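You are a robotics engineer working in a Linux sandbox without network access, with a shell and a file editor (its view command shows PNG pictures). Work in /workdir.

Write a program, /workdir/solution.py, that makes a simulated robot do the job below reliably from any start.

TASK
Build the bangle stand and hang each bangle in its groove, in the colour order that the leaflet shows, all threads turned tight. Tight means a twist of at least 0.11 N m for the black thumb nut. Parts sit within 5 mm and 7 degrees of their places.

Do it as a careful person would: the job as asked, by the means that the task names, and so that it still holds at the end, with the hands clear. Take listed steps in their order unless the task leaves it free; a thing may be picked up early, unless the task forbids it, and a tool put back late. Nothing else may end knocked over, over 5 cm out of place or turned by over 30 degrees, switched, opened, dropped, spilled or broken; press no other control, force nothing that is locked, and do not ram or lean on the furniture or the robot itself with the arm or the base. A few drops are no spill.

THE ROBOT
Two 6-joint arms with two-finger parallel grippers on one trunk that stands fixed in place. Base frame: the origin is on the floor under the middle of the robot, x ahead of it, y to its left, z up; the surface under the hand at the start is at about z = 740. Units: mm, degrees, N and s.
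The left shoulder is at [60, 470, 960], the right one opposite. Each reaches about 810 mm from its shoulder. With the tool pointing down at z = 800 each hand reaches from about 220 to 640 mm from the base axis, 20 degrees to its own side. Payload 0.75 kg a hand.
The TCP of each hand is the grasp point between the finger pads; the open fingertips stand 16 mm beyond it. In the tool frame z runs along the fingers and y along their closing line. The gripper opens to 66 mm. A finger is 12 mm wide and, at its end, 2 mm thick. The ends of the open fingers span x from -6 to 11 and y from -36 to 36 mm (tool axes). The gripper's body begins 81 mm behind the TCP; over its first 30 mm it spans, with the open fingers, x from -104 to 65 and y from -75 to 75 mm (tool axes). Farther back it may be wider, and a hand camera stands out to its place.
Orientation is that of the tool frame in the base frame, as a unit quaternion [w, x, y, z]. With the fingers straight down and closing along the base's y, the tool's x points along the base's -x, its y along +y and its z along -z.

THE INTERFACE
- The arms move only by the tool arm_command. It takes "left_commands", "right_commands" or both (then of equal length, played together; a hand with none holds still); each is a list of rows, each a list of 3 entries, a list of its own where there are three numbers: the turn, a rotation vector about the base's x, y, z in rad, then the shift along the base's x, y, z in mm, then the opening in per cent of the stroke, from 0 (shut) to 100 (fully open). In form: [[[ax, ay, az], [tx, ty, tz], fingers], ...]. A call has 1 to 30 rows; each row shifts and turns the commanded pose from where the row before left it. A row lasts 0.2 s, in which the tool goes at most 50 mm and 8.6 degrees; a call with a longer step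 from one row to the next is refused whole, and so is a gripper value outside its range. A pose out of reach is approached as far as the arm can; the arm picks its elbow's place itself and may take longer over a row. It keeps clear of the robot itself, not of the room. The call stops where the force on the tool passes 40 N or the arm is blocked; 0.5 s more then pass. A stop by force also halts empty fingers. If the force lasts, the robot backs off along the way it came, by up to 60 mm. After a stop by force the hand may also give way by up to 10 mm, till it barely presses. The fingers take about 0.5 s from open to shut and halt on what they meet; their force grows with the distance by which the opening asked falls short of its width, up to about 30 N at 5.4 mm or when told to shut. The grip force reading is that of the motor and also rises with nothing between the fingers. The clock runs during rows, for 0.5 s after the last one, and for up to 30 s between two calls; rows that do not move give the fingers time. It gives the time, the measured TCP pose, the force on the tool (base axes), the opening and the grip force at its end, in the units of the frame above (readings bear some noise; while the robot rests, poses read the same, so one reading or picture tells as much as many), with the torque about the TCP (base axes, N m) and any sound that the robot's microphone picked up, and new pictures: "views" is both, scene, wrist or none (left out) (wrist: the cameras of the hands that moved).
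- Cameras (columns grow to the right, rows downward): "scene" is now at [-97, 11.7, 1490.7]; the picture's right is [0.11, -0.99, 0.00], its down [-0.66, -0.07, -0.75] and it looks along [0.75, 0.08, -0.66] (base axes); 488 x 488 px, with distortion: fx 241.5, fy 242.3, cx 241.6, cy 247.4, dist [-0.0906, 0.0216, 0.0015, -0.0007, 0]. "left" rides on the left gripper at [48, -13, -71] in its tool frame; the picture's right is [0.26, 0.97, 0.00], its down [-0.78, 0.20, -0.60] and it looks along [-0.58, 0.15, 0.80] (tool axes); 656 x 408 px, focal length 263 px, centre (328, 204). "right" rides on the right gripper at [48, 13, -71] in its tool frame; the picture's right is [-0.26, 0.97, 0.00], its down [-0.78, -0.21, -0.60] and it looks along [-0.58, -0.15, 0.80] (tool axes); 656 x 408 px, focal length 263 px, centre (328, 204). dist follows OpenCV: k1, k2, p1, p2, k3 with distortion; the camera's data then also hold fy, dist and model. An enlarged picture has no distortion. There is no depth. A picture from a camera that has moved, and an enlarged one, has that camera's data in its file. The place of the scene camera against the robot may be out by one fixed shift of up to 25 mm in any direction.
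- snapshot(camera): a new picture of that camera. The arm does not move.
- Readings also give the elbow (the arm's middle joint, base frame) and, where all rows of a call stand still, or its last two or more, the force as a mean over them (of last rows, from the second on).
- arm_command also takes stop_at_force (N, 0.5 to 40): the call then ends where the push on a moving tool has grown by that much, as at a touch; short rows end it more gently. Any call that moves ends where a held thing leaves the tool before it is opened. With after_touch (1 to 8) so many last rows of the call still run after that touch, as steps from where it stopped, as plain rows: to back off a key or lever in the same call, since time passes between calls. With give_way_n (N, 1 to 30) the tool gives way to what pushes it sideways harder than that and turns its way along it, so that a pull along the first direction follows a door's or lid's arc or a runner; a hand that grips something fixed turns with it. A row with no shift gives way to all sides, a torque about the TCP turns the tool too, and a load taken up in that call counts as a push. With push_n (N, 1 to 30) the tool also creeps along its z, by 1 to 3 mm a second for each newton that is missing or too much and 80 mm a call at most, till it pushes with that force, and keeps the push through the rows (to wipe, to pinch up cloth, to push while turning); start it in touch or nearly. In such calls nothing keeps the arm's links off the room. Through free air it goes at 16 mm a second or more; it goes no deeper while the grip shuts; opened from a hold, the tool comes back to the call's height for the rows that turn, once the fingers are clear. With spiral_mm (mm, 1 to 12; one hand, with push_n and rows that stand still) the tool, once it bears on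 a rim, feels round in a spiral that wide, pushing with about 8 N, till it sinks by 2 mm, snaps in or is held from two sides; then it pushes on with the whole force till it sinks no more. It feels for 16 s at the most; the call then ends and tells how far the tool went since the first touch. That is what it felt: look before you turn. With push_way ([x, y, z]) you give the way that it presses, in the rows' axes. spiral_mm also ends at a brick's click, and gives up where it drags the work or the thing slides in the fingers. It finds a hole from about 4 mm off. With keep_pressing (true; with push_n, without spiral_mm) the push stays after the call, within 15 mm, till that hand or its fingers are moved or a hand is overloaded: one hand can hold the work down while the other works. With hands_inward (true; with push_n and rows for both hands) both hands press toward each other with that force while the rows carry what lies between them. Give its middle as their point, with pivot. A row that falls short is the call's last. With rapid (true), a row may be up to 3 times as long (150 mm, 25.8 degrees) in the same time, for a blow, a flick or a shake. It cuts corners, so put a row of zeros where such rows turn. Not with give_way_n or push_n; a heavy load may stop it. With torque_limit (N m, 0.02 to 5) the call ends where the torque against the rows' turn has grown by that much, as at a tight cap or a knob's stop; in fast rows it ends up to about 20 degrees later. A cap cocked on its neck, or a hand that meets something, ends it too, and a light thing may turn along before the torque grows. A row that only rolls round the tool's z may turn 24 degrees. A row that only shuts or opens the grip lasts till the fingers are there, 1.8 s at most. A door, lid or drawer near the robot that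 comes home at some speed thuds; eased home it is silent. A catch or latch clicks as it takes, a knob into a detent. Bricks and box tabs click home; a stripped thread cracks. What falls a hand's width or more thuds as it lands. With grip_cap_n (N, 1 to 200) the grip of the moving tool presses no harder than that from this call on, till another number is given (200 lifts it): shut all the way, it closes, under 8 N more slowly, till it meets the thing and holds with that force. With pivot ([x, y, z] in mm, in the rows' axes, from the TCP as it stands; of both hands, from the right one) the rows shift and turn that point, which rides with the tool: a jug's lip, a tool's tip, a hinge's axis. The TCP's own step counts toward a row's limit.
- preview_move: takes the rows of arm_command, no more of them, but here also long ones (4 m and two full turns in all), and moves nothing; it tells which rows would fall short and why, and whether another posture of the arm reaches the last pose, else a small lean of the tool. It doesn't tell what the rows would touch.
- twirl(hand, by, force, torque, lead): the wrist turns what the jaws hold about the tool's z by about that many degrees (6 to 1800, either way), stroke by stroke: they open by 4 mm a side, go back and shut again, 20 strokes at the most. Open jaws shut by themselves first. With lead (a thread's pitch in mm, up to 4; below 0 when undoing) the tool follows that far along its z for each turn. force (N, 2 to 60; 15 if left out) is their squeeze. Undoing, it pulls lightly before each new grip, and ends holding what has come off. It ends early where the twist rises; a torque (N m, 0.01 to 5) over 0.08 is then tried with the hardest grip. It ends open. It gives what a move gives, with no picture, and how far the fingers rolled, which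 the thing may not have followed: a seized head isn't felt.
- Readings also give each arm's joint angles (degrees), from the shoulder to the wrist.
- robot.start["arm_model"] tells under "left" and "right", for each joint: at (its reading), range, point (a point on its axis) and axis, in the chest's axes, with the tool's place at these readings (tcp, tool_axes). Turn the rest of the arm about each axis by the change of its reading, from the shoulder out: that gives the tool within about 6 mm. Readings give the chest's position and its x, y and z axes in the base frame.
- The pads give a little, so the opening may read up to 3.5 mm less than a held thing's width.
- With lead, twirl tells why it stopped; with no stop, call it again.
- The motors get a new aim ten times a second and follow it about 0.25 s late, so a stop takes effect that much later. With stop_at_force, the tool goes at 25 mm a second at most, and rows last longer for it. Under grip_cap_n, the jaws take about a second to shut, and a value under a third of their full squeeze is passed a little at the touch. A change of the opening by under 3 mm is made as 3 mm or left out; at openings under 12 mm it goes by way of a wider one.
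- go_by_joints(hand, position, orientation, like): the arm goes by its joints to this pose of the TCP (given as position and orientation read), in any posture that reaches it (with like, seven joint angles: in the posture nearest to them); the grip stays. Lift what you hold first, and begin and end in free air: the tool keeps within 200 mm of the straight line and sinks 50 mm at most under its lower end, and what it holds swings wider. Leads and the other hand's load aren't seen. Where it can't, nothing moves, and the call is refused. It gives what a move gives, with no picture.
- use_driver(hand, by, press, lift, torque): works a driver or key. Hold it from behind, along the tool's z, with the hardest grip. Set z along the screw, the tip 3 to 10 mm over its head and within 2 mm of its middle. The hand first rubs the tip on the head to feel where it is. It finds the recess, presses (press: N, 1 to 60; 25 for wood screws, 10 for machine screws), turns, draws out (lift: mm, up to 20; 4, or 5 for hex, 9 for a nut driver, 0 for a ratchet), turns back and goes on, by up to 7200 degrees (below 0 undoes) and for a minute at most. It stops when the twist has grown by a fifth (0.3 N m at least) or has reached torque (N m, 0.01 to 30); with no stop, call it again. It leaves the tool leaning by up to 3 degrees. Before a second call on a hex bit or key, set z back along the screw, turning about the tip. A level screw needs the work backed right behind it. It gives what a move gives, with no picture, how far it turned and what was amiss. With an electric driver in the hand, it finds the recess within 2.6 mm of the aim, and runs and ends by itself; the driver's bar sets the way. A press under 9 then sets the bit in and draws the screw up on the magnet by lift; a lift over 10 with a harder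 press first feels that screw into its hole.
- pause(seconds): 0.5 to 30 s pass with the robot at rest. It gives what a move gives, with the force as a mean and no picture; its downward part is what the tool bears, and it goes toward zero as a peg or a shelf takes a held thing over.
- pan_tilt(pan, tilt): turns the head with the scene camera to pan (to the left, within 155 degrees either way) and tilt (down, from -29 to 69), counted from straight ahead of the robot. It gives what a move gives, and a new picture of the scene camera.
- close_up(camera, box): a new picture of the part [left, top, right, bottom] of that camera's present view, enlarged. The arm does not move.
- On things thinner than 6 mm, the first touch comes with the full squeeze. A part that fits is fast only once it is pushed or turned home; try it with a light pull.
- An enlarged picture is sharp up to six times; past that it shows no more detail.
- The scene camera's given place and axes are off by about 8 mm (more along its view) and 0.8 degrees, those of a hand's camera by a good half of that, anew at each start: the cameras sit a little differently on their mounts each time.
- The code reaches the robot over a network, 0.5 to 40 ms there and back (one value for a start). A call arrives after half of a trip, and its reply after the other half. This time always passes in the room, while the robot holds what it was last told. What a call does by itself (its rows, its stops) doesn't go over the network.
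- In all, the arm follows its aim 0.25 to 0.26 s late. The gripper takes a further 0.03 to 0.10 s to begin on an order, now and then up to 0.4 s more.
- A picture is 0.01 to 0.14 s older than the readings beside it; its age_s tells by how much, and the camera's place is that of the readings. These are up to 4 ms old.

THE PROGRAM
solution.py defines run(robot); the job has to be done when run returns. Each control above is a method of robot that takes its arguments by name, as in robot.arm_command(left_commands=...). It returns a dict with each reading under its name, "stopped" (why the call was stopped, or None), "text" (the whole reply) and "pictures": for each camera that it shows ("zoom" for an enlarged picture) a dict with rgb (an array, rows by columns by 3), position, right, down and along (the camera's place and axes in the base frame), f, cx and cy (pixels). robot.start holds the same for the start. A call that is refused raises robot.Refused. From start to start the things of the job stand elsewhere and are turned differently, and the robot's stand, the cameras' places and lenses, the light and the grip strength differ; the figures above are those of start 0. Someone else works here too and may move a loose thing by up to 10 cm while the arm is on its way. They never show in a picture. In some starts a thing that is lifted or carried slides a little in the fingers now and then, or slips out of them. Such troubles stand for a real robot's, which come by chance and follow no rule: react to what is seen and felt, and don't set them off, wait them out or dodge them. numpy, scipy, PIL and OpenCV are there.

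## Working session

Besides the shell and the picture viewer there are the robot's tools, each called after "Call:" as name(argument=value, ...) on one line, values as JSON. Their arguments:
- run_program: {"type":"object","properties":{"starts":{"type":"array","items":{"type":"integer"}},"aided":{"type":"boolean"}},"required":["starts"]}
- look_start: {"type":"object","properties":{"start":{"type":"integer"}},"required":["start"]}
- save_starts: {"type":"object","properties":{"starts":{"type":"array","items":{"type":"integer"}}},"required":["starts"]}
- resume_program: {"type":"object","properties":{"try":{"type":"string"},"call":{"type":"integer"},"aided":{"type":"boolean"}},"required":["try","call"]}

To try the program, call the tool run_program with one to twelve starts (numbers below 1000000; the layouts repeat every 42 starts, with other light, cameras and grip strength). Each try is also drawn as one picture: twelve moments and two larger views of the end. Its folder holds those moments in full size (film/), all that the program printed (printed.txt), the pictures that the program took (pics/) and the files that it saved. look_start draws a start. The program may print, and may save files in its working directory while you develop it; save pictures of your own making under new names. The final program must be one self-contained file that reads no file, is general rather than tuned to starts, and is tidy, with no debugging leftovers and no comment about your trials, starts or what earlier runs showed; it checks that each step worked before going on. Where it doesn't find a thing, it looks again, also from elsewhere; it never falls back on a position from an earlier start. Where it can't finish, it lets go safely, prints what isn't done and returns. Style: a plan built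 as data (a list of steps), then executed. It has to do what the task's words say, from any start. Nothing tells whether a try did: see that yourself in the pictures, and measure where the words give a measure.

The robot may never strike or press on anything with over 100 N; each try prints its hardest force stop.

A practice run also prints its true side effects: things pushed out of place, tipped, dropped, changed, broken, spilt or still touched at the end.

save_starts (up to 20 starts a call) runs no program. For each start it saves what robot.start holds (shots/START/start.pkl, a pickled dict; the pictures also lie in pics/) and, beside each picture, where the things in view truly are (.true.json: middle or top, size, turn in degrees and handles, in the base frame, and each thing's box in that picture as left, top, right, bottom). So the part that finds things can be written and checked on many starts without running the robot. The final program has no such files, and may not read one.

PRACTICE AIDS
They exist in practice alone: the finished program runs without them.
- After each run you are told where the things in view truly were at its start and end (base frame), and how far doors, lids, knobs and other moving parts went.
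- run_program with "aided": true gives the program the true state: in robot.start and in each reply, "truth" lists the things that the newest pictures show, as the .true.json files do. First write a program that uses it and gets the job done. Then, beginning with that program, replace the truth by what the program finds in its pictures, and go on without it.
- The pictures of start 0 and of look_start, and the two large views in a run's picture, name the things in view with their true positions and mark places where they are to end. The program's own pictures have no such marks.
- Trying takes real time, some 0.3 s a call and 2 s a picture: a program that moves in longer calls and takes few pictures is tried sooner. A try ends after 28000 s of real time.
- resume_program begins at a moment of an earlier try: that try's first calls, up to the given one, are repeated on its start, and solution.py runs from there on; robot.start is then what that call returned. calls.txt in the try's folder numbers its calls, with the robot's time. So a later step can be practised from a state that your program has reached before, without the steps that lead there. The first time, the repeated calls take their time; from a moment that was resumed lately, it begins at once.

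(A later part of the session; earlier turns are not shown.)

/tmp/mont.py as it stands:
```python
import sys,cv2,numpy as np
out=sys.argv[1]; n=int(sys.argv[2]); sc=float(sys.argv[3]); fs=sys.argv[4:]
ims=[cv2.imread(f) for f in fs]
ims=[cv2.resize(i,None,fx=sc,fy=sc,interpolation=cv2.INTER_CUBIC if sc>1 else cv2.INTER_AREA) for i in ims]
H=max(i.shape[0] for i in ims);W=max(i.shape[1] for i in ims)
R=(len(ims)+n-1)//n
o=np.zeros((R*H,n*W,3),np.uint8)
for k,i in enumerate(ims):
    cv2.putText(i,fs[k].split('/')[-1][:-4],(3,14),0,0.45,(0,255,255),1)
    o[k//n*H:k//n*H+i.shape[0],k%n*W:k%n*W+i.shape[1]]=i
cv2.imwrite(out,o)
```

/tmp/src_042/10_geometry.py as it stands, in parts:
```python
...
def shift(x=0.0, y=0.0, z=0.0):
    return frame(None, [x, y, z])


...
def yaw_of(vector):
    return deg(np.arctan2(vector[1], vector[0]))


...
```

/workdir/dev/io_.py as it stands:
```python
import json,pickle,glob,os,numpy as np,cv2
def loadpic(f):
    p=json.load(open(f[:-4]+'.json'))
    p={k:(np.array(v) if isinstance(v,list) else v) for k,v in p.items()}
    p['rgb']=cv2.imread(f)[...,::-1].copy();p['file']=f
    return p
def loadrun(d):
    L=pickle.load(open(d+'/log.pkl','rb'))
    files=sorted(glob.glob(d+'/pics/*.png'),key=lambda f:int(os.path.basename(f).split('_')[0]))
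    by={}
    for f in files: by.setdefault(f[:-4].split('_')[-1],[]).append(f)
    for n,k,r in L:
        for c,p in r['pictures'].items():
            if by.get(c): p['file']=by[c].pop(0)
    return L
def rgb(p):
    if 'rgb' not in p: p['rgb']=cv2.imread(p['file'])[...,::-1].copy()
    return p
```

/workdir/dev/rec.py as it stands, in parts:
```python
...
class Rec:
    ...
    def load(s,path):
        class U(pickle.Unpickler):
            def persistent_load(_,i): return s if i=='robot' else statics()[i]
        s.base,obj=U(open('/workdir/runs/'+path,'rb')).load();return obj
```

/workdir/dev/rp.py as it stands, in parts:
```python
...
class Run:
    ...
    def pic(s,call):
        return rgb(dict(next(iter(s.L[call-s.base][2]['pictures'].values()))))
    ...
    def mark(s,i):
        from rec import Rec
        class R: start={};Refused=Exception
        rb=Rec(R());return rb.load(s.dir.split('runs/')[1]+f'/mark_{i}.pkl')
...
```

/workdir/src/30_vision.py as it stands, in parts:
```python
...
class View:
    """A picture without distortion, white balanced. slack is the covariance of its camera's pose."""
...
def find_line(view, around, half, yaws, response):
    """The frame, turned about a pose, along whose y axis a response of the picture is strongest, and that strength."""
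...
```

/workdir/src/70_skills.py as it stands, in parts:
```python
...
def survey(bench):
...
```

View /tmp/a.png

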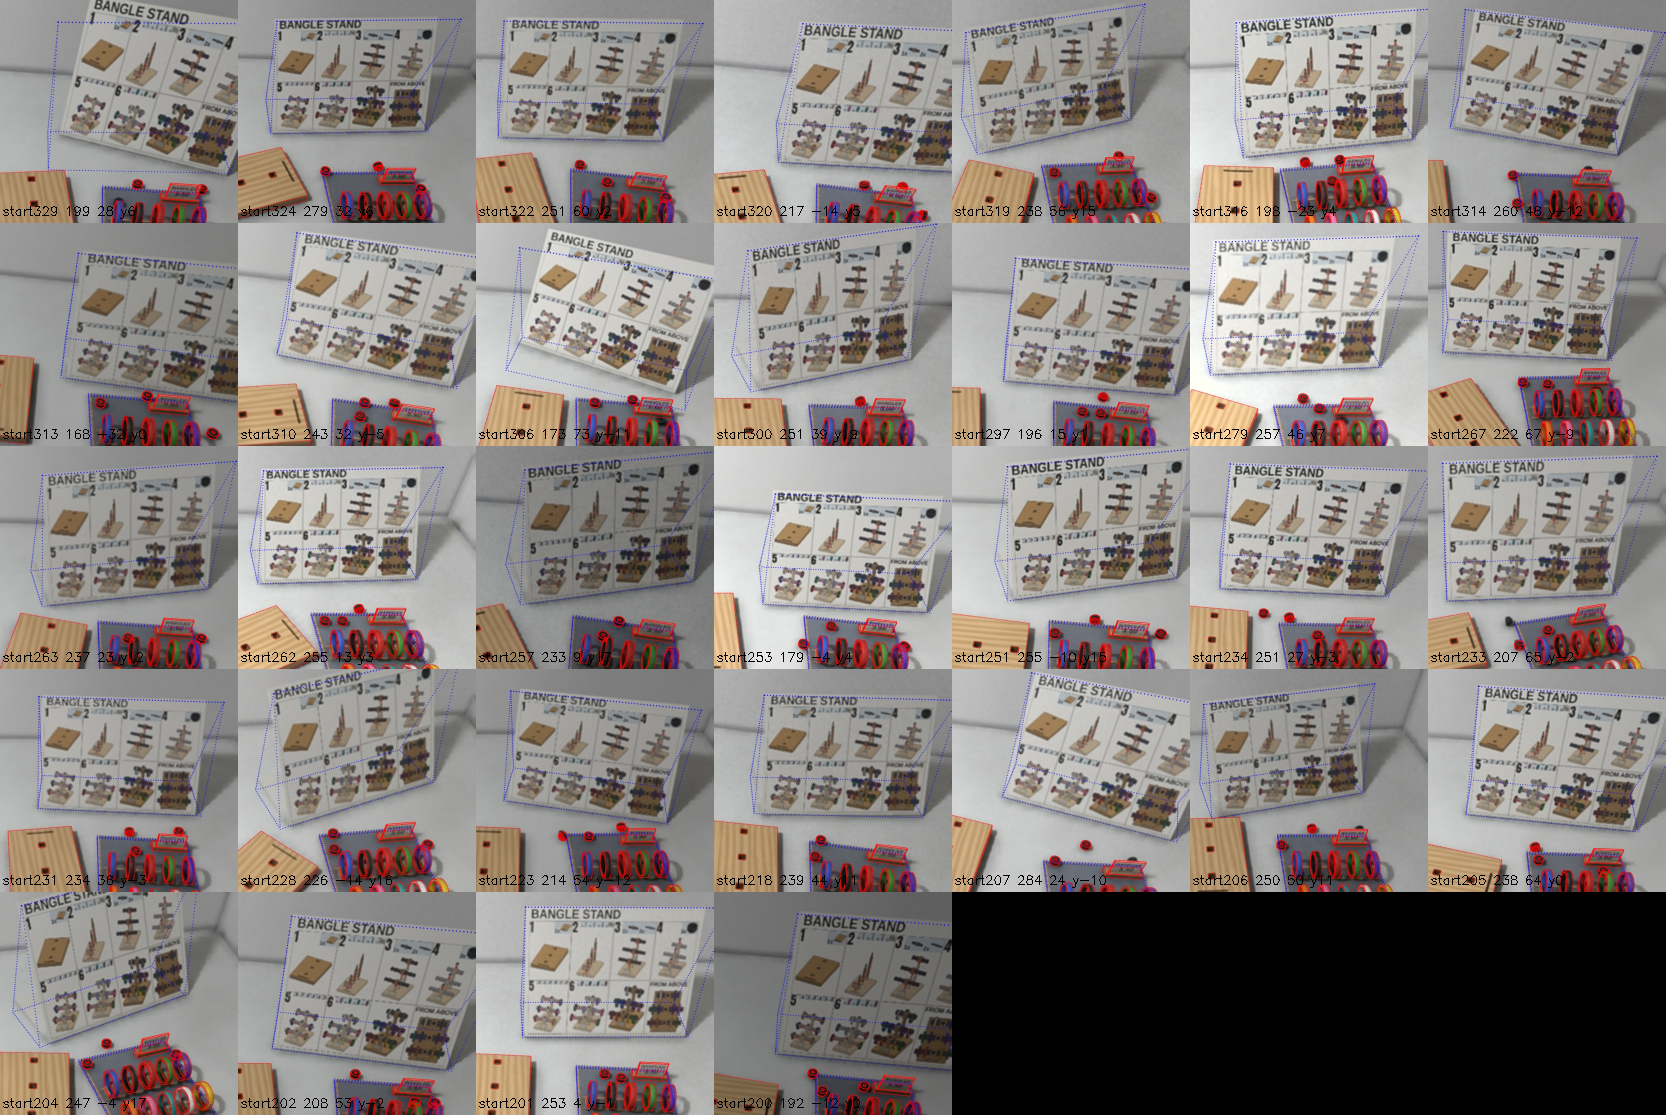

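```bash
cd /workdir/dev; cat > t_leaf.py <<'EOF'
from rp import *
import glob,os
seen={};ims=[];D=[]
for f in sorted(glob.glob('/workdir/runs/0[34]*/survey.jpg'),reverse=True):
    run=f.split('/')[-2]
    if int(run[:3])<36: continue
    R=Run(run);b=R.mark(2)
    v=View(R.pic(5),b.head.pose,b.head.white);D.append((run,R.pic(5),b.head.pose,b.head.white,b.fixtures[2][1],b.fixtures[-1][1]))
pickle.dump(D,open('/tmp/leaf.pkl','wb'))
EOF
/tmp/py t_leaf.py; cat > t_a.py <<'EOF'
from rp import *
for run,p,pose,white,T,L0 in pickle.load(open('/tmp/leaf.pkl','rb')):
    v=View(p,pose,white)
    out=[]
    for yaw in range(-26,27):
        s,P=find_line(v,shift(T[0,3]+240,T[1,3]+40,TABLE),(110,150),[yaw],dark_line);out.append((s,yaw,P[0,3]-T[0,3]))
    out.sort(reverse=True);s,y,x=out[0];o=next(o for o in out if abs(o[1]-y)>3 or abs(o[2]-x)>12)
    print(run,round(p['f']),f'{s:.3f} {y} {x:.0f} | next {o[0]:.3f} {o[1]} {o[2]:.0f} | old {yaw_of(L0[:3,0]):.0f}')
EOF
/tmp/py t_a.py
```

```text
043_start329 324 0.024 -14 265 | next -0.001 -17 194 | old 6
043_start324 312 0.027 6 278 | next -0.001 -4 190 | old 6
043_start322 322 0.019 2 252 | next -0.002 13 170 | old 2
043_start320 324 0.050 5 212 | next -0.002 -2 150 | old 5
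043_start319 320 0.030 15 242 | next -0.001 18 177 | old 15
043_start316 320 0.023 4 194 | next -0.003 -15 321 | old 4
043_start314 317 0.019 -13 258 | next -0.001 -6 198 | old -12
043_start313 300 0.022 0 168 | next -0.001 -12 330 | old 0
043_start310 319 0.026 -5 244 | next 0.004 -20 334 | old -5
043_start306 314 0.012 -21 244 | next -0.001 -19 172 | old -11
043_start300 329 0.034 19 249 | next -0.002 -5 188 | old 19
043_start297 317 0.024 1 196 | next -0.001 -14 298 | old 1
042_start279 323 0.018 7 258 | next -0.001 5 200 | old 7
042_start267 314 0.016 -9 218 | next -0.000 -6 158 | old -9
042_start263 321 0.022 12 234 | next -0.001 10 179 | old 12
042_start262 297 0.023 3 254 | next -0.001 10 191 | old 3
042_start258 328 0.042 19 249 | next -0.001 -1 154 | old 19
042_start257 324 0.038 17 225 | next -0.004 8 165 | old 17
042_start255 315 0.028 0 198 | next -0.004 5 156 | old 0
042_start253 301 0.029 4 176 | next -0.001 -9 327 | old 4
041_start251 319 0.050 15 242 | next -0.001 8 179 | old 15
041_start234 322 0.029 -3 252 | next -0.002 2 200 | old -3
041_start233 328 0.033 -2 206 | next -0.001 -18 295 | old -2
041_start232 322 0.027 4 196 | next -0.001 -17 273 | old 4
041_start231 297 0.012 -3 234 | next -0.002 -18 327 | old -3
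041_start228 331 0.028 16 213 | next -0.002 13 154 | old 16
041_start223 311 0.014 -12 213 | next -0.002 -15 157 | old -12
041_start218 305 0.034 11 240 | next -0.002 1 170 | old 11
037_start207 324 0.025 -10 285 | next -0.001 -6 222 | old -10
037_start206 304 0.025 11 252 | next -0.002 13 180 | old 11
037_start205 321 0.036 0 238 | next -0.001 4 166 | old 0
037_start204 332 0.043 17 234 | next -0.001 14 164 | old 17
037_start203 328 0.028 -15 265 | next -0.001 -10 197 | old -10
037_start202 329 0.041 -2 208 | next -0.002 -18 303 | old -2
037_start201 322 0.044 -1 254 | next -0.002 4 178 | old -1
037_start200 324 0.053 0 192 | next -0.003 -20 261 | old 0
```

```bash
cd /workdir/runs/043_start297; python /tmp/mont.py /tmp/a.png 3 0.8 o0684_take.jpg o0686_take.jpg o0688_take.jpg o0690_take.jpg o0692_take.jpg o0694_take.jpg; python /tmp/mont.py /tmp/b.png 1 0.9 o0710_low_nut.jpg o0736_low_nut.jpg o0742_low_nut.jpg o0770_low_nut.jpg; sed -n 296,312p log.txt | grep identify; grep "find nut" log.txt
```

```text
   684   identify nut [636.7, -243.5, 745.9] 1.51
   686   identify nut [635.0, -245.2, 743.6] 1.89
   688   identify nut [635.5, -243.9, 746.8] 1.58
   690   identify nut [635.0, -245.2, 743.6] 2.03
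   692   identify nut [636.0, -244.3, 746.5] 1.57
   694   identify nut [635.6, -244.4, 742.1] 2.31
    18 find nut [472.0, -230.0, 748.0] ([636.7, -243.5, 743.9], [0.0, -0.0, -1.0])
    20 find nut [472.0, -230.0, 748.0] ([571.3, -186.2, 755.1], [-0.0, -0.0, 1.0])
    22 find nut [472.0, -230.0, 748.0] ([568.3, -227.5, 757.7], [-0.0, -0.0, 1.0])
```

View /tmp/a.png

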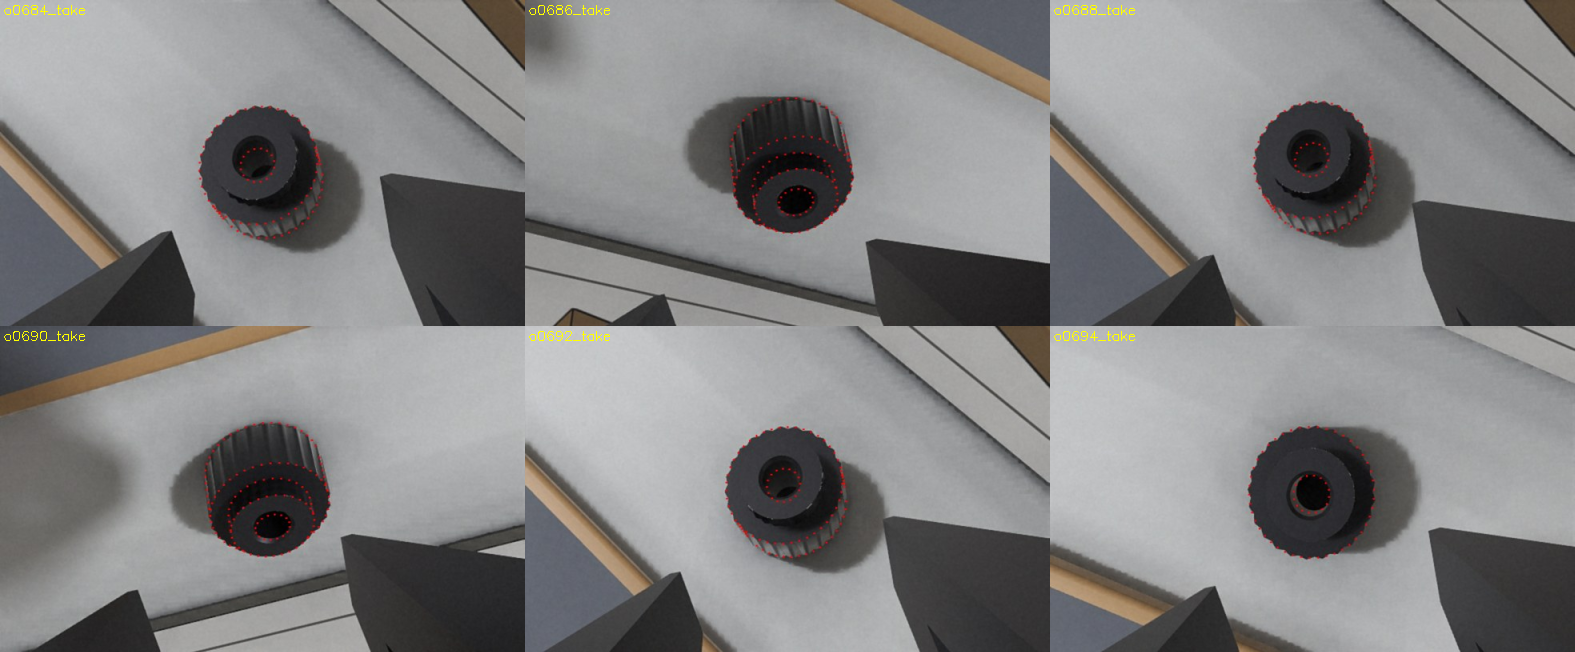

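View /tmp/b.png

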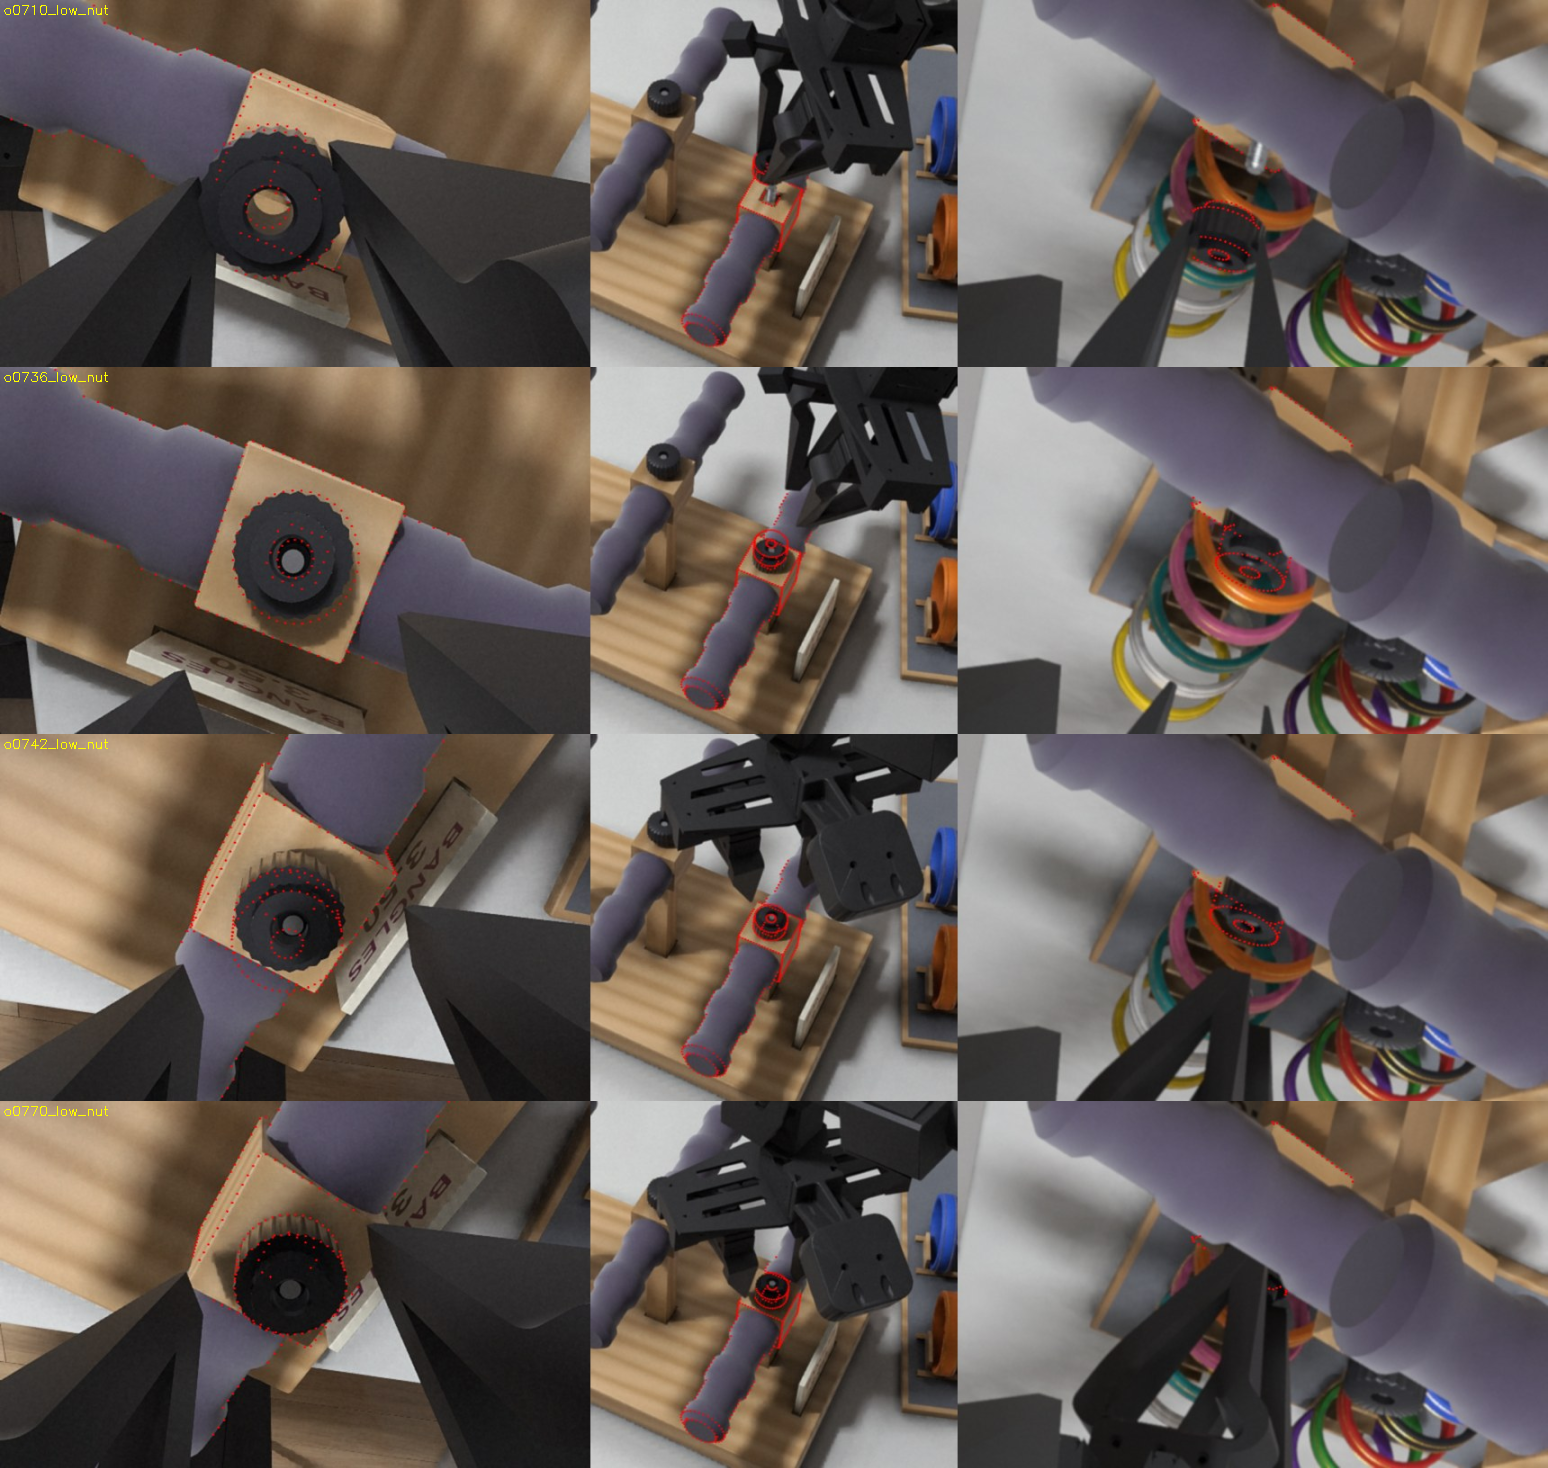

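```bash
cd /workdir/runs; grep "find nut" 043_start319/log.txt | head -4; grep -n -A75 "^== 17 " 043_start319/log.txt | cut -c1-150 | grep -v settle | head -64
```

```text
    18 find nut [464.0, -296.0, 748.0] ([479.4, -418.5, 750.3], [-0.0, 0.3, 0.9])
    20 find nut [464.0, -296.0, 748.0] ([560.2, -208.4, 756.5], [0.0, -0.0, 1.0])
    22 find nut [464.0, -296.0, 748.0] ([615.0, -380.8, 748.8], [0.0, 0.0, 1.0])
   789 find nut [394.3, -80.9, 853.9] False
342:== 17 put the low nut in its place (call 732, sim 801, real 1947, cpu 151)
343-   734 travel right [637.1, -456.4, 790.9] tilt 39 q [-12, 41, 90, 60, 37, 85] off [2.1, 0.1, 8.6]
344-   735   identify nut [666.1, -431.4, 745.6] 1.59
345-   735 sight_part [-0.1, 0.4, -4.6] 179.3 0.7 57
346-   737 travel right [660.2, -427.0, 801.6] tilt 4 q [2, 53, 52, 0, 70, -140] off [-0.5, 0.4, 7.3]
347-   738   identify nut [666.0, -431.0, 741.0] 1.78
348-   738 sight_part [0.7, 1.1, 0.4] 2.2 0.7 58
351-   745 grip 20.2
352-   747 foot [405.5, -17.4] 79.4 0.15 vs expected [0.0, 0.0]
353-   748 travel right [394.6, -78.1, 892.7] tilt 5 q [49, 33, 75, 2, 76, -21] off [-2.1, -2.3, -4.6]
354-   749 foot [405.5, -17.4] 79.4 0.17 vs expected [0.0, 0.0]
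355-   752 measure [(0.4, 44), (0.79, 237)] chg [2.2, 2.5] at [-4.0, 0.1, 24.5] [-0.3, 1.2, -0.0] drift [0.6, 0.3, 0.2] par [0.6, 0.4]
356-   756 measure [(0.56, 37), (0.84, 228)] chg [4.8, 0.4] at [4.6, -0.1, 16.4] [0.1, 0.6, -0.0] drift [0.9, 0.3, 0.2] par [0.5, 0.5]
359-   771 measure [(0.53, 27), (0.81, 212)] chg [0.6, 0.3] at [0.0, 0.4, 7.5] [-0.5, -1.0, 0.0] drift [0.7, 0.2, 0.4] par [0.9, 0.5]
360-   776 measure [(0.21, 43), (0.77, 246)] chg [4.2, 1.5] at [-4.2, 0.1, 5.6] [-1.0, -1.2, 0.0] drift [0.9, 0.2, 0.4] par [0.4, 0.1]
361-   777 travel right [374.0, -124.7, 964.5] tilt 19 q [46, 6, 103, 4, 52, -3] off [2.0, 0.2, -0.0]
362-Trying to put the low nut in its place: the nut is not in its place
363-   779 foot [405.5, -17.4] 79.4 0.3 vs expected [0.0, 0.0]
364-   780 travel left [290.0, 440.0, 1060.0] tilt 0 q [14, -26, 116, -1, 90, 12] off [-1.2, 0.9, 0.1]
365-   781 travel right [290.0, -430.0, 1060.0] tilt 0 q [5, -28, 117, 3, 91, 7] off [1.3, -0.8, -1.2]
366-   782 foot [405.5, -17.4] 79.4 0.21 vs expected [0.0, 0.0]
367-   784   identify nut [507.3, -109.9, 754.8] 0.0
368-   785   identify nut [544.3, -115.9, 754.8] 0.0
369-   786   identify nut [376.0, -130.4, 774.8] 0.0
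370-   787   identify nut [430.3, -148.9, 754.8] 0.0
371-   788   identify nut [452.3, -221.9, 754.8] 0.99
372-   789   identify nut [390.6, -133.4, 774.8] 0.0
373-   789 find nut [394.3, -80.9, 853.9] False
374-   791 travel right [378.9, -118.8, 987.2] tilt 1 q [47, 19, 79, 3, 84, -1] off [-1.2, -1.2, -0.6]
375-   793   identify nut [287.3, -48.9, 754.8] 0.0
376-   794   identify nut [254.3, -38.9, 754.8] 0.0
377-   794 find nut [394.3, -80.9, 853.9] False
378-   795 travel right [290.0, -430.0, 1060.0] tilt 0 q [6, -28, 116, 3, 92, 7] off [0.3, 0.9, 0.2]
379-   797   identify nut [506.9, -110.0, 754.8] 0.0
380-   798   identify nut [375.7, -130.5, 774.8] 0.0
381-   799   identify nut [431.9, -149.0, 754.8] 0.0
382-   800   identify nut [302.9, -118.0, 754.8] 0.0
383-   801   identify nut [394.2, -134.4, 774.8] 0.0
384-   801 find nut [381.9, -130.0, 740.0] False
385-   803   identify nut [491.9, 117.0, 754.8] 0.0
386-   804   identify nut [531.9, 90.0, 754.8] 0.0
387-   804 find nut [381.9, 130.0, 740.0] False
388-   806   identify nut [573.9, -22.0, 754.8] 0.0
389-   807   identify nut [616.9, -28.0, 754.8] 0.0
390-   808   identify nut [505.9, -109.0, 754.8] 0.0
391-   809   identify nut [546.9, -117.0, 754.8] 0.0
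392-   809 find nut [631.9, -130.0, 740.0] False
393-   811   identify nut [355.9, -244.0, 754.8] 0.0
394-   811 find nut [381.9, -390.0, 740.0] False
395-   813   identify nut [651.9, 76.0, 754.8] 0.0
396-   814   identify nut [491.9, 119.0, 754.8] 0.0
397-   814 find nut [631.9, 130.0, 740.0] False
398-   815 find nut [631.9, -390.0, 740.0] False
399-   817   identify nut [529.9, 540.0, 754.2] 0.81
400-   817 find nut [381.9, 390.0, 740.0] False
401-   819   identify nut [640.9, 524.0, 754.8] 0.73
402-   820   identify nut [573.9, 521.0, 754.8] 0.68
403-   821   identify nut [700.9, 527.0, 754.8] 0.0
404-   822   identify nut [652.9, 505.0, 754.8] 0.72
405-   822 find nut [631.9, 390.0, 740.0] False
406-   823 travel right [364.7, -167.1, 987.2] tilt 1 q [43, 11, 91, 3, 80, -2] off [0.8, -0.8, -1.0]
407-   825   identify nut [290.9, -37.0, 754.8] 0.0
408-   825 find nut [381.9, -130.0, 740.0] False
409-   826 travel right [290.0, -430.0, 1060.0] tilt 0 q [6, -28, 116, 3, 91, 7] off [0.9, 1.6, 0.3]
```

```bash
cd /workdir/runs; grep -n -A100 "^== 12 " 043_start310/log.txt | cut -c1-190 | head -52; grep -n "^== \|Trying" 043_start310/log.txt | cut -c1-150 | sed -n 7,20p
```

```text
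234:== 12 put the top roll in its place (call 559, sim 472, real 1303, cpu 74)
235-   561 travel left [301.3, 408.7, 817.3] tilt 7 q [13, -4, 150, -4, 30, 109] off [-0.5, 0.7, -1.3]
236-   562   identify short roll [307.5, 380.6, 761.9] 1.05
237-   562 sight_part [-3.2, 1.3, -2.4] 3.8 0.42 65
238-   565 settle [-2.6, 0.8, -1.2] -> [0.6, -0.5, -0.7] 0.5 n 2 
239-   569 settle [-1.3, 0.1, -1.5] -> [-0.5, 0.5, 0.7] 0.3 n 3 
240-   570 grip 29.0
241-   573 travel left [452.4, 137.2, 988.5] tilt 75 q [18, 41, 70, 68, 104, 156] off [-1.2, 0.2, 0.6]
242-   577 measure [(0.37, 115), (0.69, 339)] chg [2.2, 2.5] at [-0.8, -1.2, 64.9] [-0.8, 1.2, 1.8] drift [2.1, 0.5, 0.8] par [0.2, 0.2]
243-   581 measure [(0.3, 95), (0.68, 328)] chg [2.0, 2.3] at [6.0, -3.8, 65.7] [-2.5, -5.6, 2.6] drift [2.3, 0.7, 0.5] par [0.2, 0.1]
244-   585 measure [(0.38, 127), (0.73, 335)] chg [0.6, 1.6] at [-2.9, -0.3, 48.1] [-0.2, -1.9, -0.4] drift [1.5, 0.6, 0.7] par [0.1, 0.9]
245-   589 measure [(0.28, 92), (0.71, 334)] chg [1.9, 1.1] at [2.9, -2.1, 49.0] [-2.1, -6.4, 1.6] drift [1.6, 0.6, 0.4] par [0.2, 0.2]
246-   595 settle [-1.6, -2.4, 2.4] -> [-0.6, -0.1, 0.2] 1.4 n 6 NO
247-   599 settle [-0.5, -0.0, 6.7] -> [-1.5, -0.8, 3.3] 3.1 n 4 NO
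248-   603 measure [(0.41, 133), (0.78, 336)] chg [2.0, 1.1] at [-4.3, 1.8, 46.8] [0.2, 0.1, -0.4] drift [1.9, 0.6, 0.8] par [0.1, 0.9]
249-   609 settle [-4.1, -2.2, 1.4] -> [-0.6, -0.3, 1.0] 0.8 n 6 NO
250-   613 settle [-0.5, -0.2, 7.5] -> [-2.7, -4.4, 2.0] 1.4 n 4 NO
251-   617 settle [-3.3, -6.2, 6.6] -> [-2.3, -3.3, 4.7] 0.8 n 3 NO
252-   620 measure [(0.38, 120), (0.72, 278)] chg [1.1, 0.9] at [-15.3, 1.0, 37.0] [-1.7, -2.3, -0.9] drift [1.7, 0.6, 0.7] par [0.1, 3.1]
253-   624 measure [(0.28, 91), (0.74, 280)] chg [1.8, 1.3] at [-10.1, -0.9, 37.3] [-3.9, -7.8, 1.2] drift [1.7, 0.6, 0.5] par [0.3, 0.6]
254-   630 settle [-10.3, -12.3, 6.6] -> [0.8, 0.1, -2.1] 0.9 n 6 NO
255-   634 settle [1.2, 0.5, 4.3] -> [0.9, -0.5, 1.3] 0.3 n 4 NO
256-   639 measure [(0.15, 55), (0.09, 23)] chg [4.8, 1.7] at [3.7, 2.0, -2.8] [1.9, -1.8, 0.1] drift [2.1, 0.1, 0.5] par [0.1, 1.2]
257-   643 measure [(0.2, 64), (0.06, 17)] chg [3.5, 3.2] at [5.0, 2.2, -3.9] [2.7, 2.4, -7.2] drift [1.3, 0.5, 0.4] par [0.1, 1.0]
258-Trying to put the top roll in its place: the short roll is not seen in the left hand
259-   646 foot [402.6, 76.9] 34.4 0.82 vs expected [40.8, 17.5]
260-   648 travel left [304.5, 410.0, 803.1] tilt 6 q [12, 3, 147, -8, 28, 113] off [9.8, 6.7, -5.0]
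261-   651 settle [3.6, 5.6, -2.2] -> [1.0, 0.6, 0.3] 0.8 n 2 
262-Trying to put the top roll in its place: the part cannot be brought to its place as it is held
263-   656 travel left [301.9, 421.9, 814.2] tilt 19 q [-8, 0, 149, 33, 37, -125] off [0.4, -0.4, 0.2]
264-   657   identify short roll [304.3, 381.9, 759.5] 0.75
265-   657 sight_part [0.3, -2.3, 3.5] 2.3 0.3 53
266-   660 settle [1.6, -0.2, 0.0] -> [0.2, -0.2, -0.8] 0.4 n 1 
267-   661 grip 28.8
268-   664 travel left [494.6, 169.4, 987.5] tilt 81 q [12, 47, 63, 73, 108, -24] off [-1.4, 0.8, 1.8]
269-   668 measure [(0.33, 111), (0.38, 160)] chg [1.2, 1.1] at [1.9, 7.0, 65.6] [-1.8, 1.8, 0.2] drift [0.7, 0.4, 1.1] par [0.2, 1.8]
270-   672 measure [(0.3, 102), (0.39, 160)] chg [4.9, 1.2] at [1.5, 6.9, 66.1] [-1.7, 9.2, -0.0] drift [1.2, 0.5, 1.0] par [0.3, 0.0]
271-   675 settle [-0.4, 0.9, 1.9] -> [0.7, 0.1, 0.6] 0.3 n 2 
272-   678 measure [(0.34, 129), (0.43, 155)] chg [2.1, 1.5] at [-0.8, -1.5, 48.4] [-0.2, -1.4, 0.0] drift [1.4, 0.2, 0.6] par [0.2, 0.1]
273-   682 measure [(0.35, 135), (0.41, 163)] chg [4.3, 2.1] at [3.6, -0.9, 47.5] [0.2, 1.4, 0.2] drift [0.4, 0.8, 1.1] par [0.2, 0.8]
274-   687 settle [3.6, -1.0, 2.8] -> [0.1, -0.2, 0.5] 0.9 n 5 
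275-   691 settle [0.5, -0.1, 7.0] -> [0.8, -0.3, 1.9] 0.7 n 4 NO
276-   695 settle [1.4, -0.7, 2.6] -> [0.1, -0.6, 2.5] 0.4 n 3 NO
277-   698 measure [(0.34, 129), (0.51, 201)] chg [1.6, 1.1] at [11.5, -4.3, 34.6] [0.7, 2.1, -0.3] drift [1.4, 0.3, 0.8] par [0.2, 3.0]
278-   702 measure [(0.33, 127), (0.76, 342)] chg [5.0, 1.3] at [16.9, -5.1, 34.5] [1.5, 6.3, 0.1] drift [0.8, 0.3, 0.6] par [0.2, 1.7]
279-   708 settle [16.8, 3.5, 3.0] -> [0.4, 1.6, 0.5] 1.6 n 6 NO
280-   712 settle [0.4, 1.5, 7.0] -> [0.0, 0.2, 7.0] 3.8 n 4 NO
281-   715 settle [-0.9, 2.4, -0.9] -> [0.3, 0.2, -0.6] 0.5 n 2 
282-   718 measure [(0.34, 134), (0.48, 157)] chg [2.1, 0.7] at [7.2, 0.9, 31.6] [0.3, 2.4, 0.5] drift [0.9, 0.2, 1.1] par [0.3, 1.9]
283-   722 measure [(0.28, 110), (0.68, 237)] chg [5.9, 4.3] at [10.0, 4.4, 31.7] [0.4, 1.2, 1.0] drift [1.6, 0.5, 0.6] par [0.3, 0.8]
284-   728 settle [6.8, 5.0, 0.5] -> [0.0, 0.4, -0.1] 1.9 n 6 NO
285-   732 settle [-0.3, 0.2, 6.4] -> [0.5, -1.5, 5.4] 2.6 n 4 NO
94:== 6 put the sign in its place (call 139, sim 116, real 332, cpu 37)
110:== 7 put the short post in its place (call 174, sim 148, real 397, cpu 39)
143:Trying to put the short post in its place: the short post does not go in
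162:== 8 put the middling post in its place (call 345, sim 260, real 718, cpu 46)
179:== 9 put the tall post in its place (call 401, sim 306, real 851, cpu 49)
192:== 10 put the low roll in its place (call 440, sim 337, real 938, cpu 51)
195:Trying to put the low roll in its place: the long roll is no longer where it was
218:== 11 put the middle roll in its place (call 504, sim 406, real 1119, cpu 58)
234:== 12 put the top roll in its place (call 559, sim 472, real 1303, cpu 74)
258:Trying to put the top roll in its place: the short roll is not seen in the left hand
262:Trying to put the top roll in its place: the part cannot be brought to its place as it is held
299:Trying to put the top roll in its place: the short roll is not seen in the left hand
303:Trying to put the top roll in its place: the short roll is not seen in the left hand
306:Trying to put the top roll in its place: the short roll is not seen in the left hand
```

```bash
cd /workdir/runs; sed -n 192,233p 043_start310/log.txt | grep -v settle | cut -c1-190; grep "find .* roll" 043_start310/log.txt | head -4; cd 043_start310; python /tmp/mont.py /tmp/a.png 1 0.8 o0562_take.jpg o0577_top_roll.jpg; python /tmp/mont.py /tmp/s.png 1 0.7 survey.jpg
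```

```text
== 10 put the low roll in its place (call 440, sim 337, real 938, cpu 51)
   442 travel left [472.9, 408.1, 812.3] tilt 30 q [-7, 29, 104, 33, 63, 55] off [0.6, -1.6, 3.1]
   443   identify long roll [468.0, 378.8, 763.0] 0.0
Trying to put the low roll in its place: the long roll is no longer where it was
   445 travel left [290.0, 440.0, 1060.0] tilt 0 q [5, -28, 117, 0, 92, 8] off [-0.1, -1.4, -1.0]
   446 travel right [290.0, -430.0, 1060.0] tilt 0 q [16, -25, 115, -1, 90, 15] off [-1.2, 0.7, 1.9]
   449   identify long roll [465.5, 326.3, 760.0] 1.29
   449 find long roll [468.0, 378.8, 763.0] ([461.2, 323.2, 763.1], [-0.0, -0.0, 1.0])
   450 travel right [407.4, -231.1, 1036.4] tilt 44 q [21, 0, 107, 45, 61, -83] off [-0.4, 1.5, -4.2]
   452 sight right True 1.0 172 chg [0.5, 0.0] res [[0.5, 0.1]]
   453 travel left [408.4, 376.0, 815.4] tilt 30 q [-4, 18, 125, 42, 50, 56] off [-0.3, -0.9, 0.9]
   454   identify long roll [408.2, 346.4, 765.9] 2.1
   454 sight_part [-1.9, 1.8, -1.4] 1.7 0.93 168
   457 grip 31.5
   461 travel left [362.9, -10.2, 895.0] tilt 30 q [62, 27, 90, -20, 40, -140] off [2.7, 0.8, 1.2]
   465 measure [(0.91, 345), (0.85, 241)] chg [1.3, 1.0] at [2.8, -2.7, 64.1] [1.1, -0.1, -0.1] drift [1.0, 0.4, 0.9] par [0.3, 0.5]
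   472 measure [(0.86, 327), (0.82, 168)] chg [0.8, 0.1] at [-0.9, -0.5, 47.3] [0.2, 0.5, -0.2] drift [1.3, 0.2, 1.2] par [0.1, 0.1]
   487 measure [(0.91, 356), (0.8, 106)] chg [0.7, 0.2] at [1.0, 0.0, 31.5] [-0.1, 0.4, 0.4] drift [1.3, 0.2, 0.7] par [0.2, 0.2]
   499 measure [(0.88, 337), (0.83, 30)] chg [0.5, 0.4] at [0.4, 0.2, -0.1] [0.4, -0.3, 0.3] drift [1.5, 0.2, 0.7] par [0.2, 0.2]
   504 measure [(0.91, 471), (1.0, 44)] chg [0.6, 0.4] at [0.3, 0.3, -0.2] [-0.1, 0.2, 0.5] drift [1.4, 0.2, 0.7] par [0.1, 0.1]
== 11 put the middle roll in its place (call 504, sim 406, real 1119, cpu 58)
   506 travel left [466.6, 352.4, 812.4] tilt 30 q [0, 28, 107, 36, 58, 58] off [-0.9, -1.1, 0.8]
   507   identify long roll [461.2, 323.2, 763.1] 1.65
   507 sight_part [-3.3, 0.2, 1.7] 1.2 0.71 127
   510 grip 31.5
   514 travel left [412.5, 53.1, 945.3] tilt 30 q [52, 18, 94, -13, 41, -155] off [1.2, 2.0, -0.9]
   518 measure [(0.5, 173), (0.72, 242)] chg [1.2, 0.5] at [2.9, -0.9, 62.2] [0.1, 0.3, -0.0] drift [1.2, 0.4, 0.9] par [0.2, 0.4]
   522 measure [(0.5, 171), (0.8, 234)] chg [0.3, 0.2] at [-0.1, 0.0, 47.4] [-0.1, 0.2, -0.2] drift [1.1, 0.3, 0.8] par [0.2, 0.0]
   539 measure [(0.52, 180), (0.81, 195)] chg [1.0, 0.3] at [0.4, 0.8, 33.5] [0.1, 0.1, 0.2] drift [1.2, 0.2, 0.6] par [0.1, 0.1]
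   554 measure [(0.49, 187), (0.9, 109)] chg [0.4, 0.2] at [1.1, 0.3, -0.8] [-0.1, 0.2, -0.3] drift [0.9, 0.4, 0.8] par [0.2, 0.4]
   559 measure [(0.49, 296), (0.86, 127)] chg [1.3, 0.6] at [0.3, -0.2, -0.1] [-0.2, 0.0, -0.3] drift [1.5, 0.4, 0.8] par [0.1, 0.5]
    12 find long roll [444.1, 345.5, 748.0] ([408.2, 346.4, 765.9], [0.0, 0.0, 1.0])
    15 find long roll [444.1, 345.5, 748.0] ([468.0, 378.8, 763.0], [-0.0, -0.0, 1.0])
    20 find short roll [444.1, 345.5, 748.0] False
    87 find short roll [444.1, 345.5, 748.0] False
```

View /tmp/a.png

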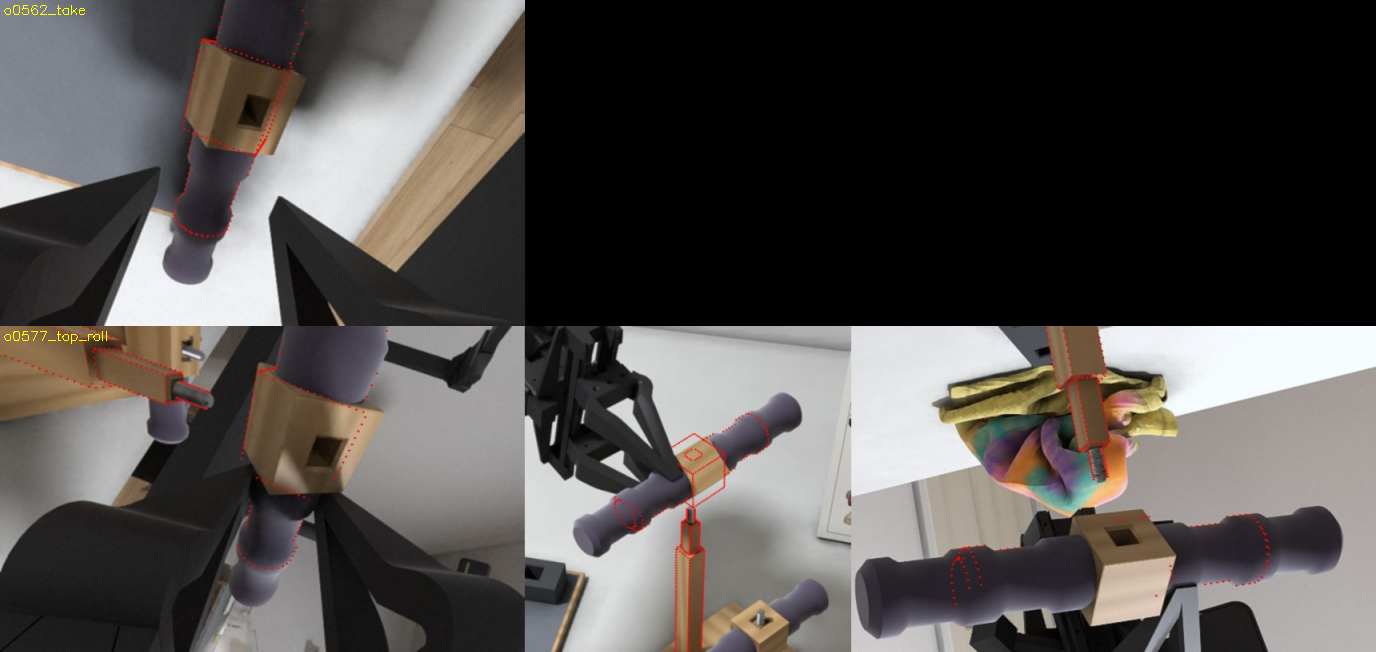

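```bash
cd /workdir/runs; python - <<'EOF'
import cv2,numpy as np
a=cv2.imread('043_start310/survey.jpg')[250:900,0:650];b=cv2.imread('043_start319/survey.jpg')[330:980,570:1220]
cv2.imwrite('/tmp/s.png',np.hstack([a,b]))
EOF
sed -n 3,22p 043_start310/log.txt | cut -c1-120; grep -n -A22 "^== 5 " 043_start310/log.txt | cut -c1-150; cd 043_start319;  python /tmp/mont.py /tmp/a.png 2 0.7 o0735_take.jpg o0738_take.jpg; python /tmp/mont.py /tmp/b.png 1 0.8 o0752_low_nut.jpg o0756_low_nut.jpg o0776_low_nut.jpg; grep -n "foot \[" log.txt | tail -32 | head -16 | cut -c1-100;
```

```text
== 2 find the parts (call 4, sim 5, real 10, cpu 1)
    12   identify long roll [411.6, 350.5, 760.0] 2.19
    12 find long roll [444.1, 345.5, 748.0] ([408.2, 346.4, 765.9], [0.0, 0.0, 1.0])
    14   identify long roll [309.1, 385.5, 760.0] 1.2
    15   identify long roll [471.6, 383.0, 760.0] 1.32
    15 find long roll [444.1, 345.5, 748.0] ([468.0, 378.8, 763.0], [-0.0, -0.0, 1.0])
    17   identify short roll [311.6, 385.5, 760.0] 0.91
    18   identify short roll [561.6, 555.5, 760.0] 0.0
    19   identify short roll [289.1, 263.0, 760.0] 0.0
    20   identify short roll [656.6, 398.0, 760.0] 0.0
    20 find short roll [444.1, 345.5, 748.0] False
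    22   identify nut [545.0, -265.5, 754.8] 2.06
    22 find nut [408.0, -235.5, 748.0] ([547.6, -265.9, 752.2], [0.0, 0.3, 1.0])
    24   identify nut [532.0, -198.5, 754.2] 1.92
    24 find nut [408.0, -235.5, 748.0] ([532.2, -196.7, 757.2], [-0.0, -0.0, 1.0])
    26   identify nut [492.0, -187.5, 754.8] 1.8
    26 find nut [408.0, -235.5, 748.0] ([490.5, -185.3, 756.5], [-0.0, -0.0, 1.0])
== 3 calibrate the left arm (call 27, sim 5, real 81, cpu 19)
    28 travel left [418.0, 107.6, 1010.0] tilt 0 q [45, 32, 53, 0, 95, -2] off [-0.3, 1.4, -0.1]
    35 sight left True 1.0 183 chg [28.8, 4.0] res [[0.2, 0.0]]
52:== 5 set the foot where both arms reach it (call 81, sim 78, real 205, cpu 22)
53-    84   identify short roll [311.6, 385.5, 760.0] 0.92
54-    85   identify short roll [319.1, 263.0, 760.0] 0.33
55-    86   identify short roll [296.6, 258.0, 760.0] 0.33
56-    87   identify short roll [589.1, 443.0, 760.0] 0.0
57-    87 find short roll [444.1, 345.5, 748.0] False
58-    88 travel left [410.7, 369.2, 987.2] tilt 1 q [15, 0, 106, 0, 78, 1] off [-3.0, -1.2, -5.4]
59-    89 find short roll [444.1, 345.5, 748.0] False
60-    90 travel left [290.0, 440.0, 1060.0] tilt 0 q [4, -28, 117, 0, 93, 7] off [1.6, -0.1, 1.5]
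61-    92   identify short roll [305.5, 382.5, 760.0] 0.92
62-    93   identify short roll [290.5, 265.0, 760.0] 0.0
63-    94   identify short roll [318.0, 262.5, 760.0] 0.33
64-    94 find short roll [368.0, 390.0, 740.0] False
65-    96   identify short roll [685.5, 407.5, 760.0] 0.0
66-    97   identify short roll [663.0, 397.5, 760.0] 0.0
67-    98   identify short roll [595.5, 447.5, 760.0] 0.0
68-    99   identify short roll [635.5, 535.0, 760.0] 0.0
69-    99 find short roll [618.0, 390.0, 740.0] False
70-   101   identify short roll [290.5, 257.5, 760.0] 0.0
71-   101 find short roll [368.0, 130.0, 740.0] False
72-   102 find short roll [618.0, 130.0, 740.0] False
73-   104   identify short roll [395.5, -200.0, 760.0] 0.0
74-   105   identify short roll [275.5, -132.5, 760.0] 0.0
302:   658 foot [405.5, -17.4] 79.4 0.25 vs expected [0.0, 0.0]
313:   686 foot [405.5, -17.4] 79.4 0.27 vs expected [0.0, 0.0]
322:   698 foot [405.5, -17.4] 79.4 0.23 vs expected [0.0, 0.0]
330:   708 foot [405.5, -17.4] 79.4 0.18 vs expected [0.0, 0.0]
340:   727 foot [405.5, -17.4] 79.4 0.14 vs expected [0.0, 0.0]
352:   747 foot [405.5, -17.4] 79.4 0.15 vs expected [0.0, 0.0]
354:   749 foot [405.5, -17.4] 79.4 0.17 vs expected [0.0, 0.0]
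363:   779 foot [405.5, -17.4] 79.4 0.3 vs expected [0.0, 0.0]
366:   782 foot [405.5, -17.4] 79.4 0.21 vs expected [0.0, 0.0]
422:   839 foot [405.5, -17.4] 79.4 0.16 vs expected [0.0, 0.0]
427:   843 foot [405.5, -17.4] 79.4 0.22 vs expected [0.0, 0.0]
430:   846 foot [405.5, -17.4] 79.4 0.19 vs expected [0.0, 0.0]
468:   884 foot [405.5, -17.4] 79.4 0.2 vs expected [0.0, 0.0]
475:   893 foot [405.5, -17.4] 79.4 0.18 vs expected [0.0, 0.0]
478:   896 foot [405.5, -17.4] 79.4 0.17 vs expected [0.0, 0.0]
524:   943 foot [405.5, -17.4] 79.4 0.18 vs expected [0.0, 0.0]
```

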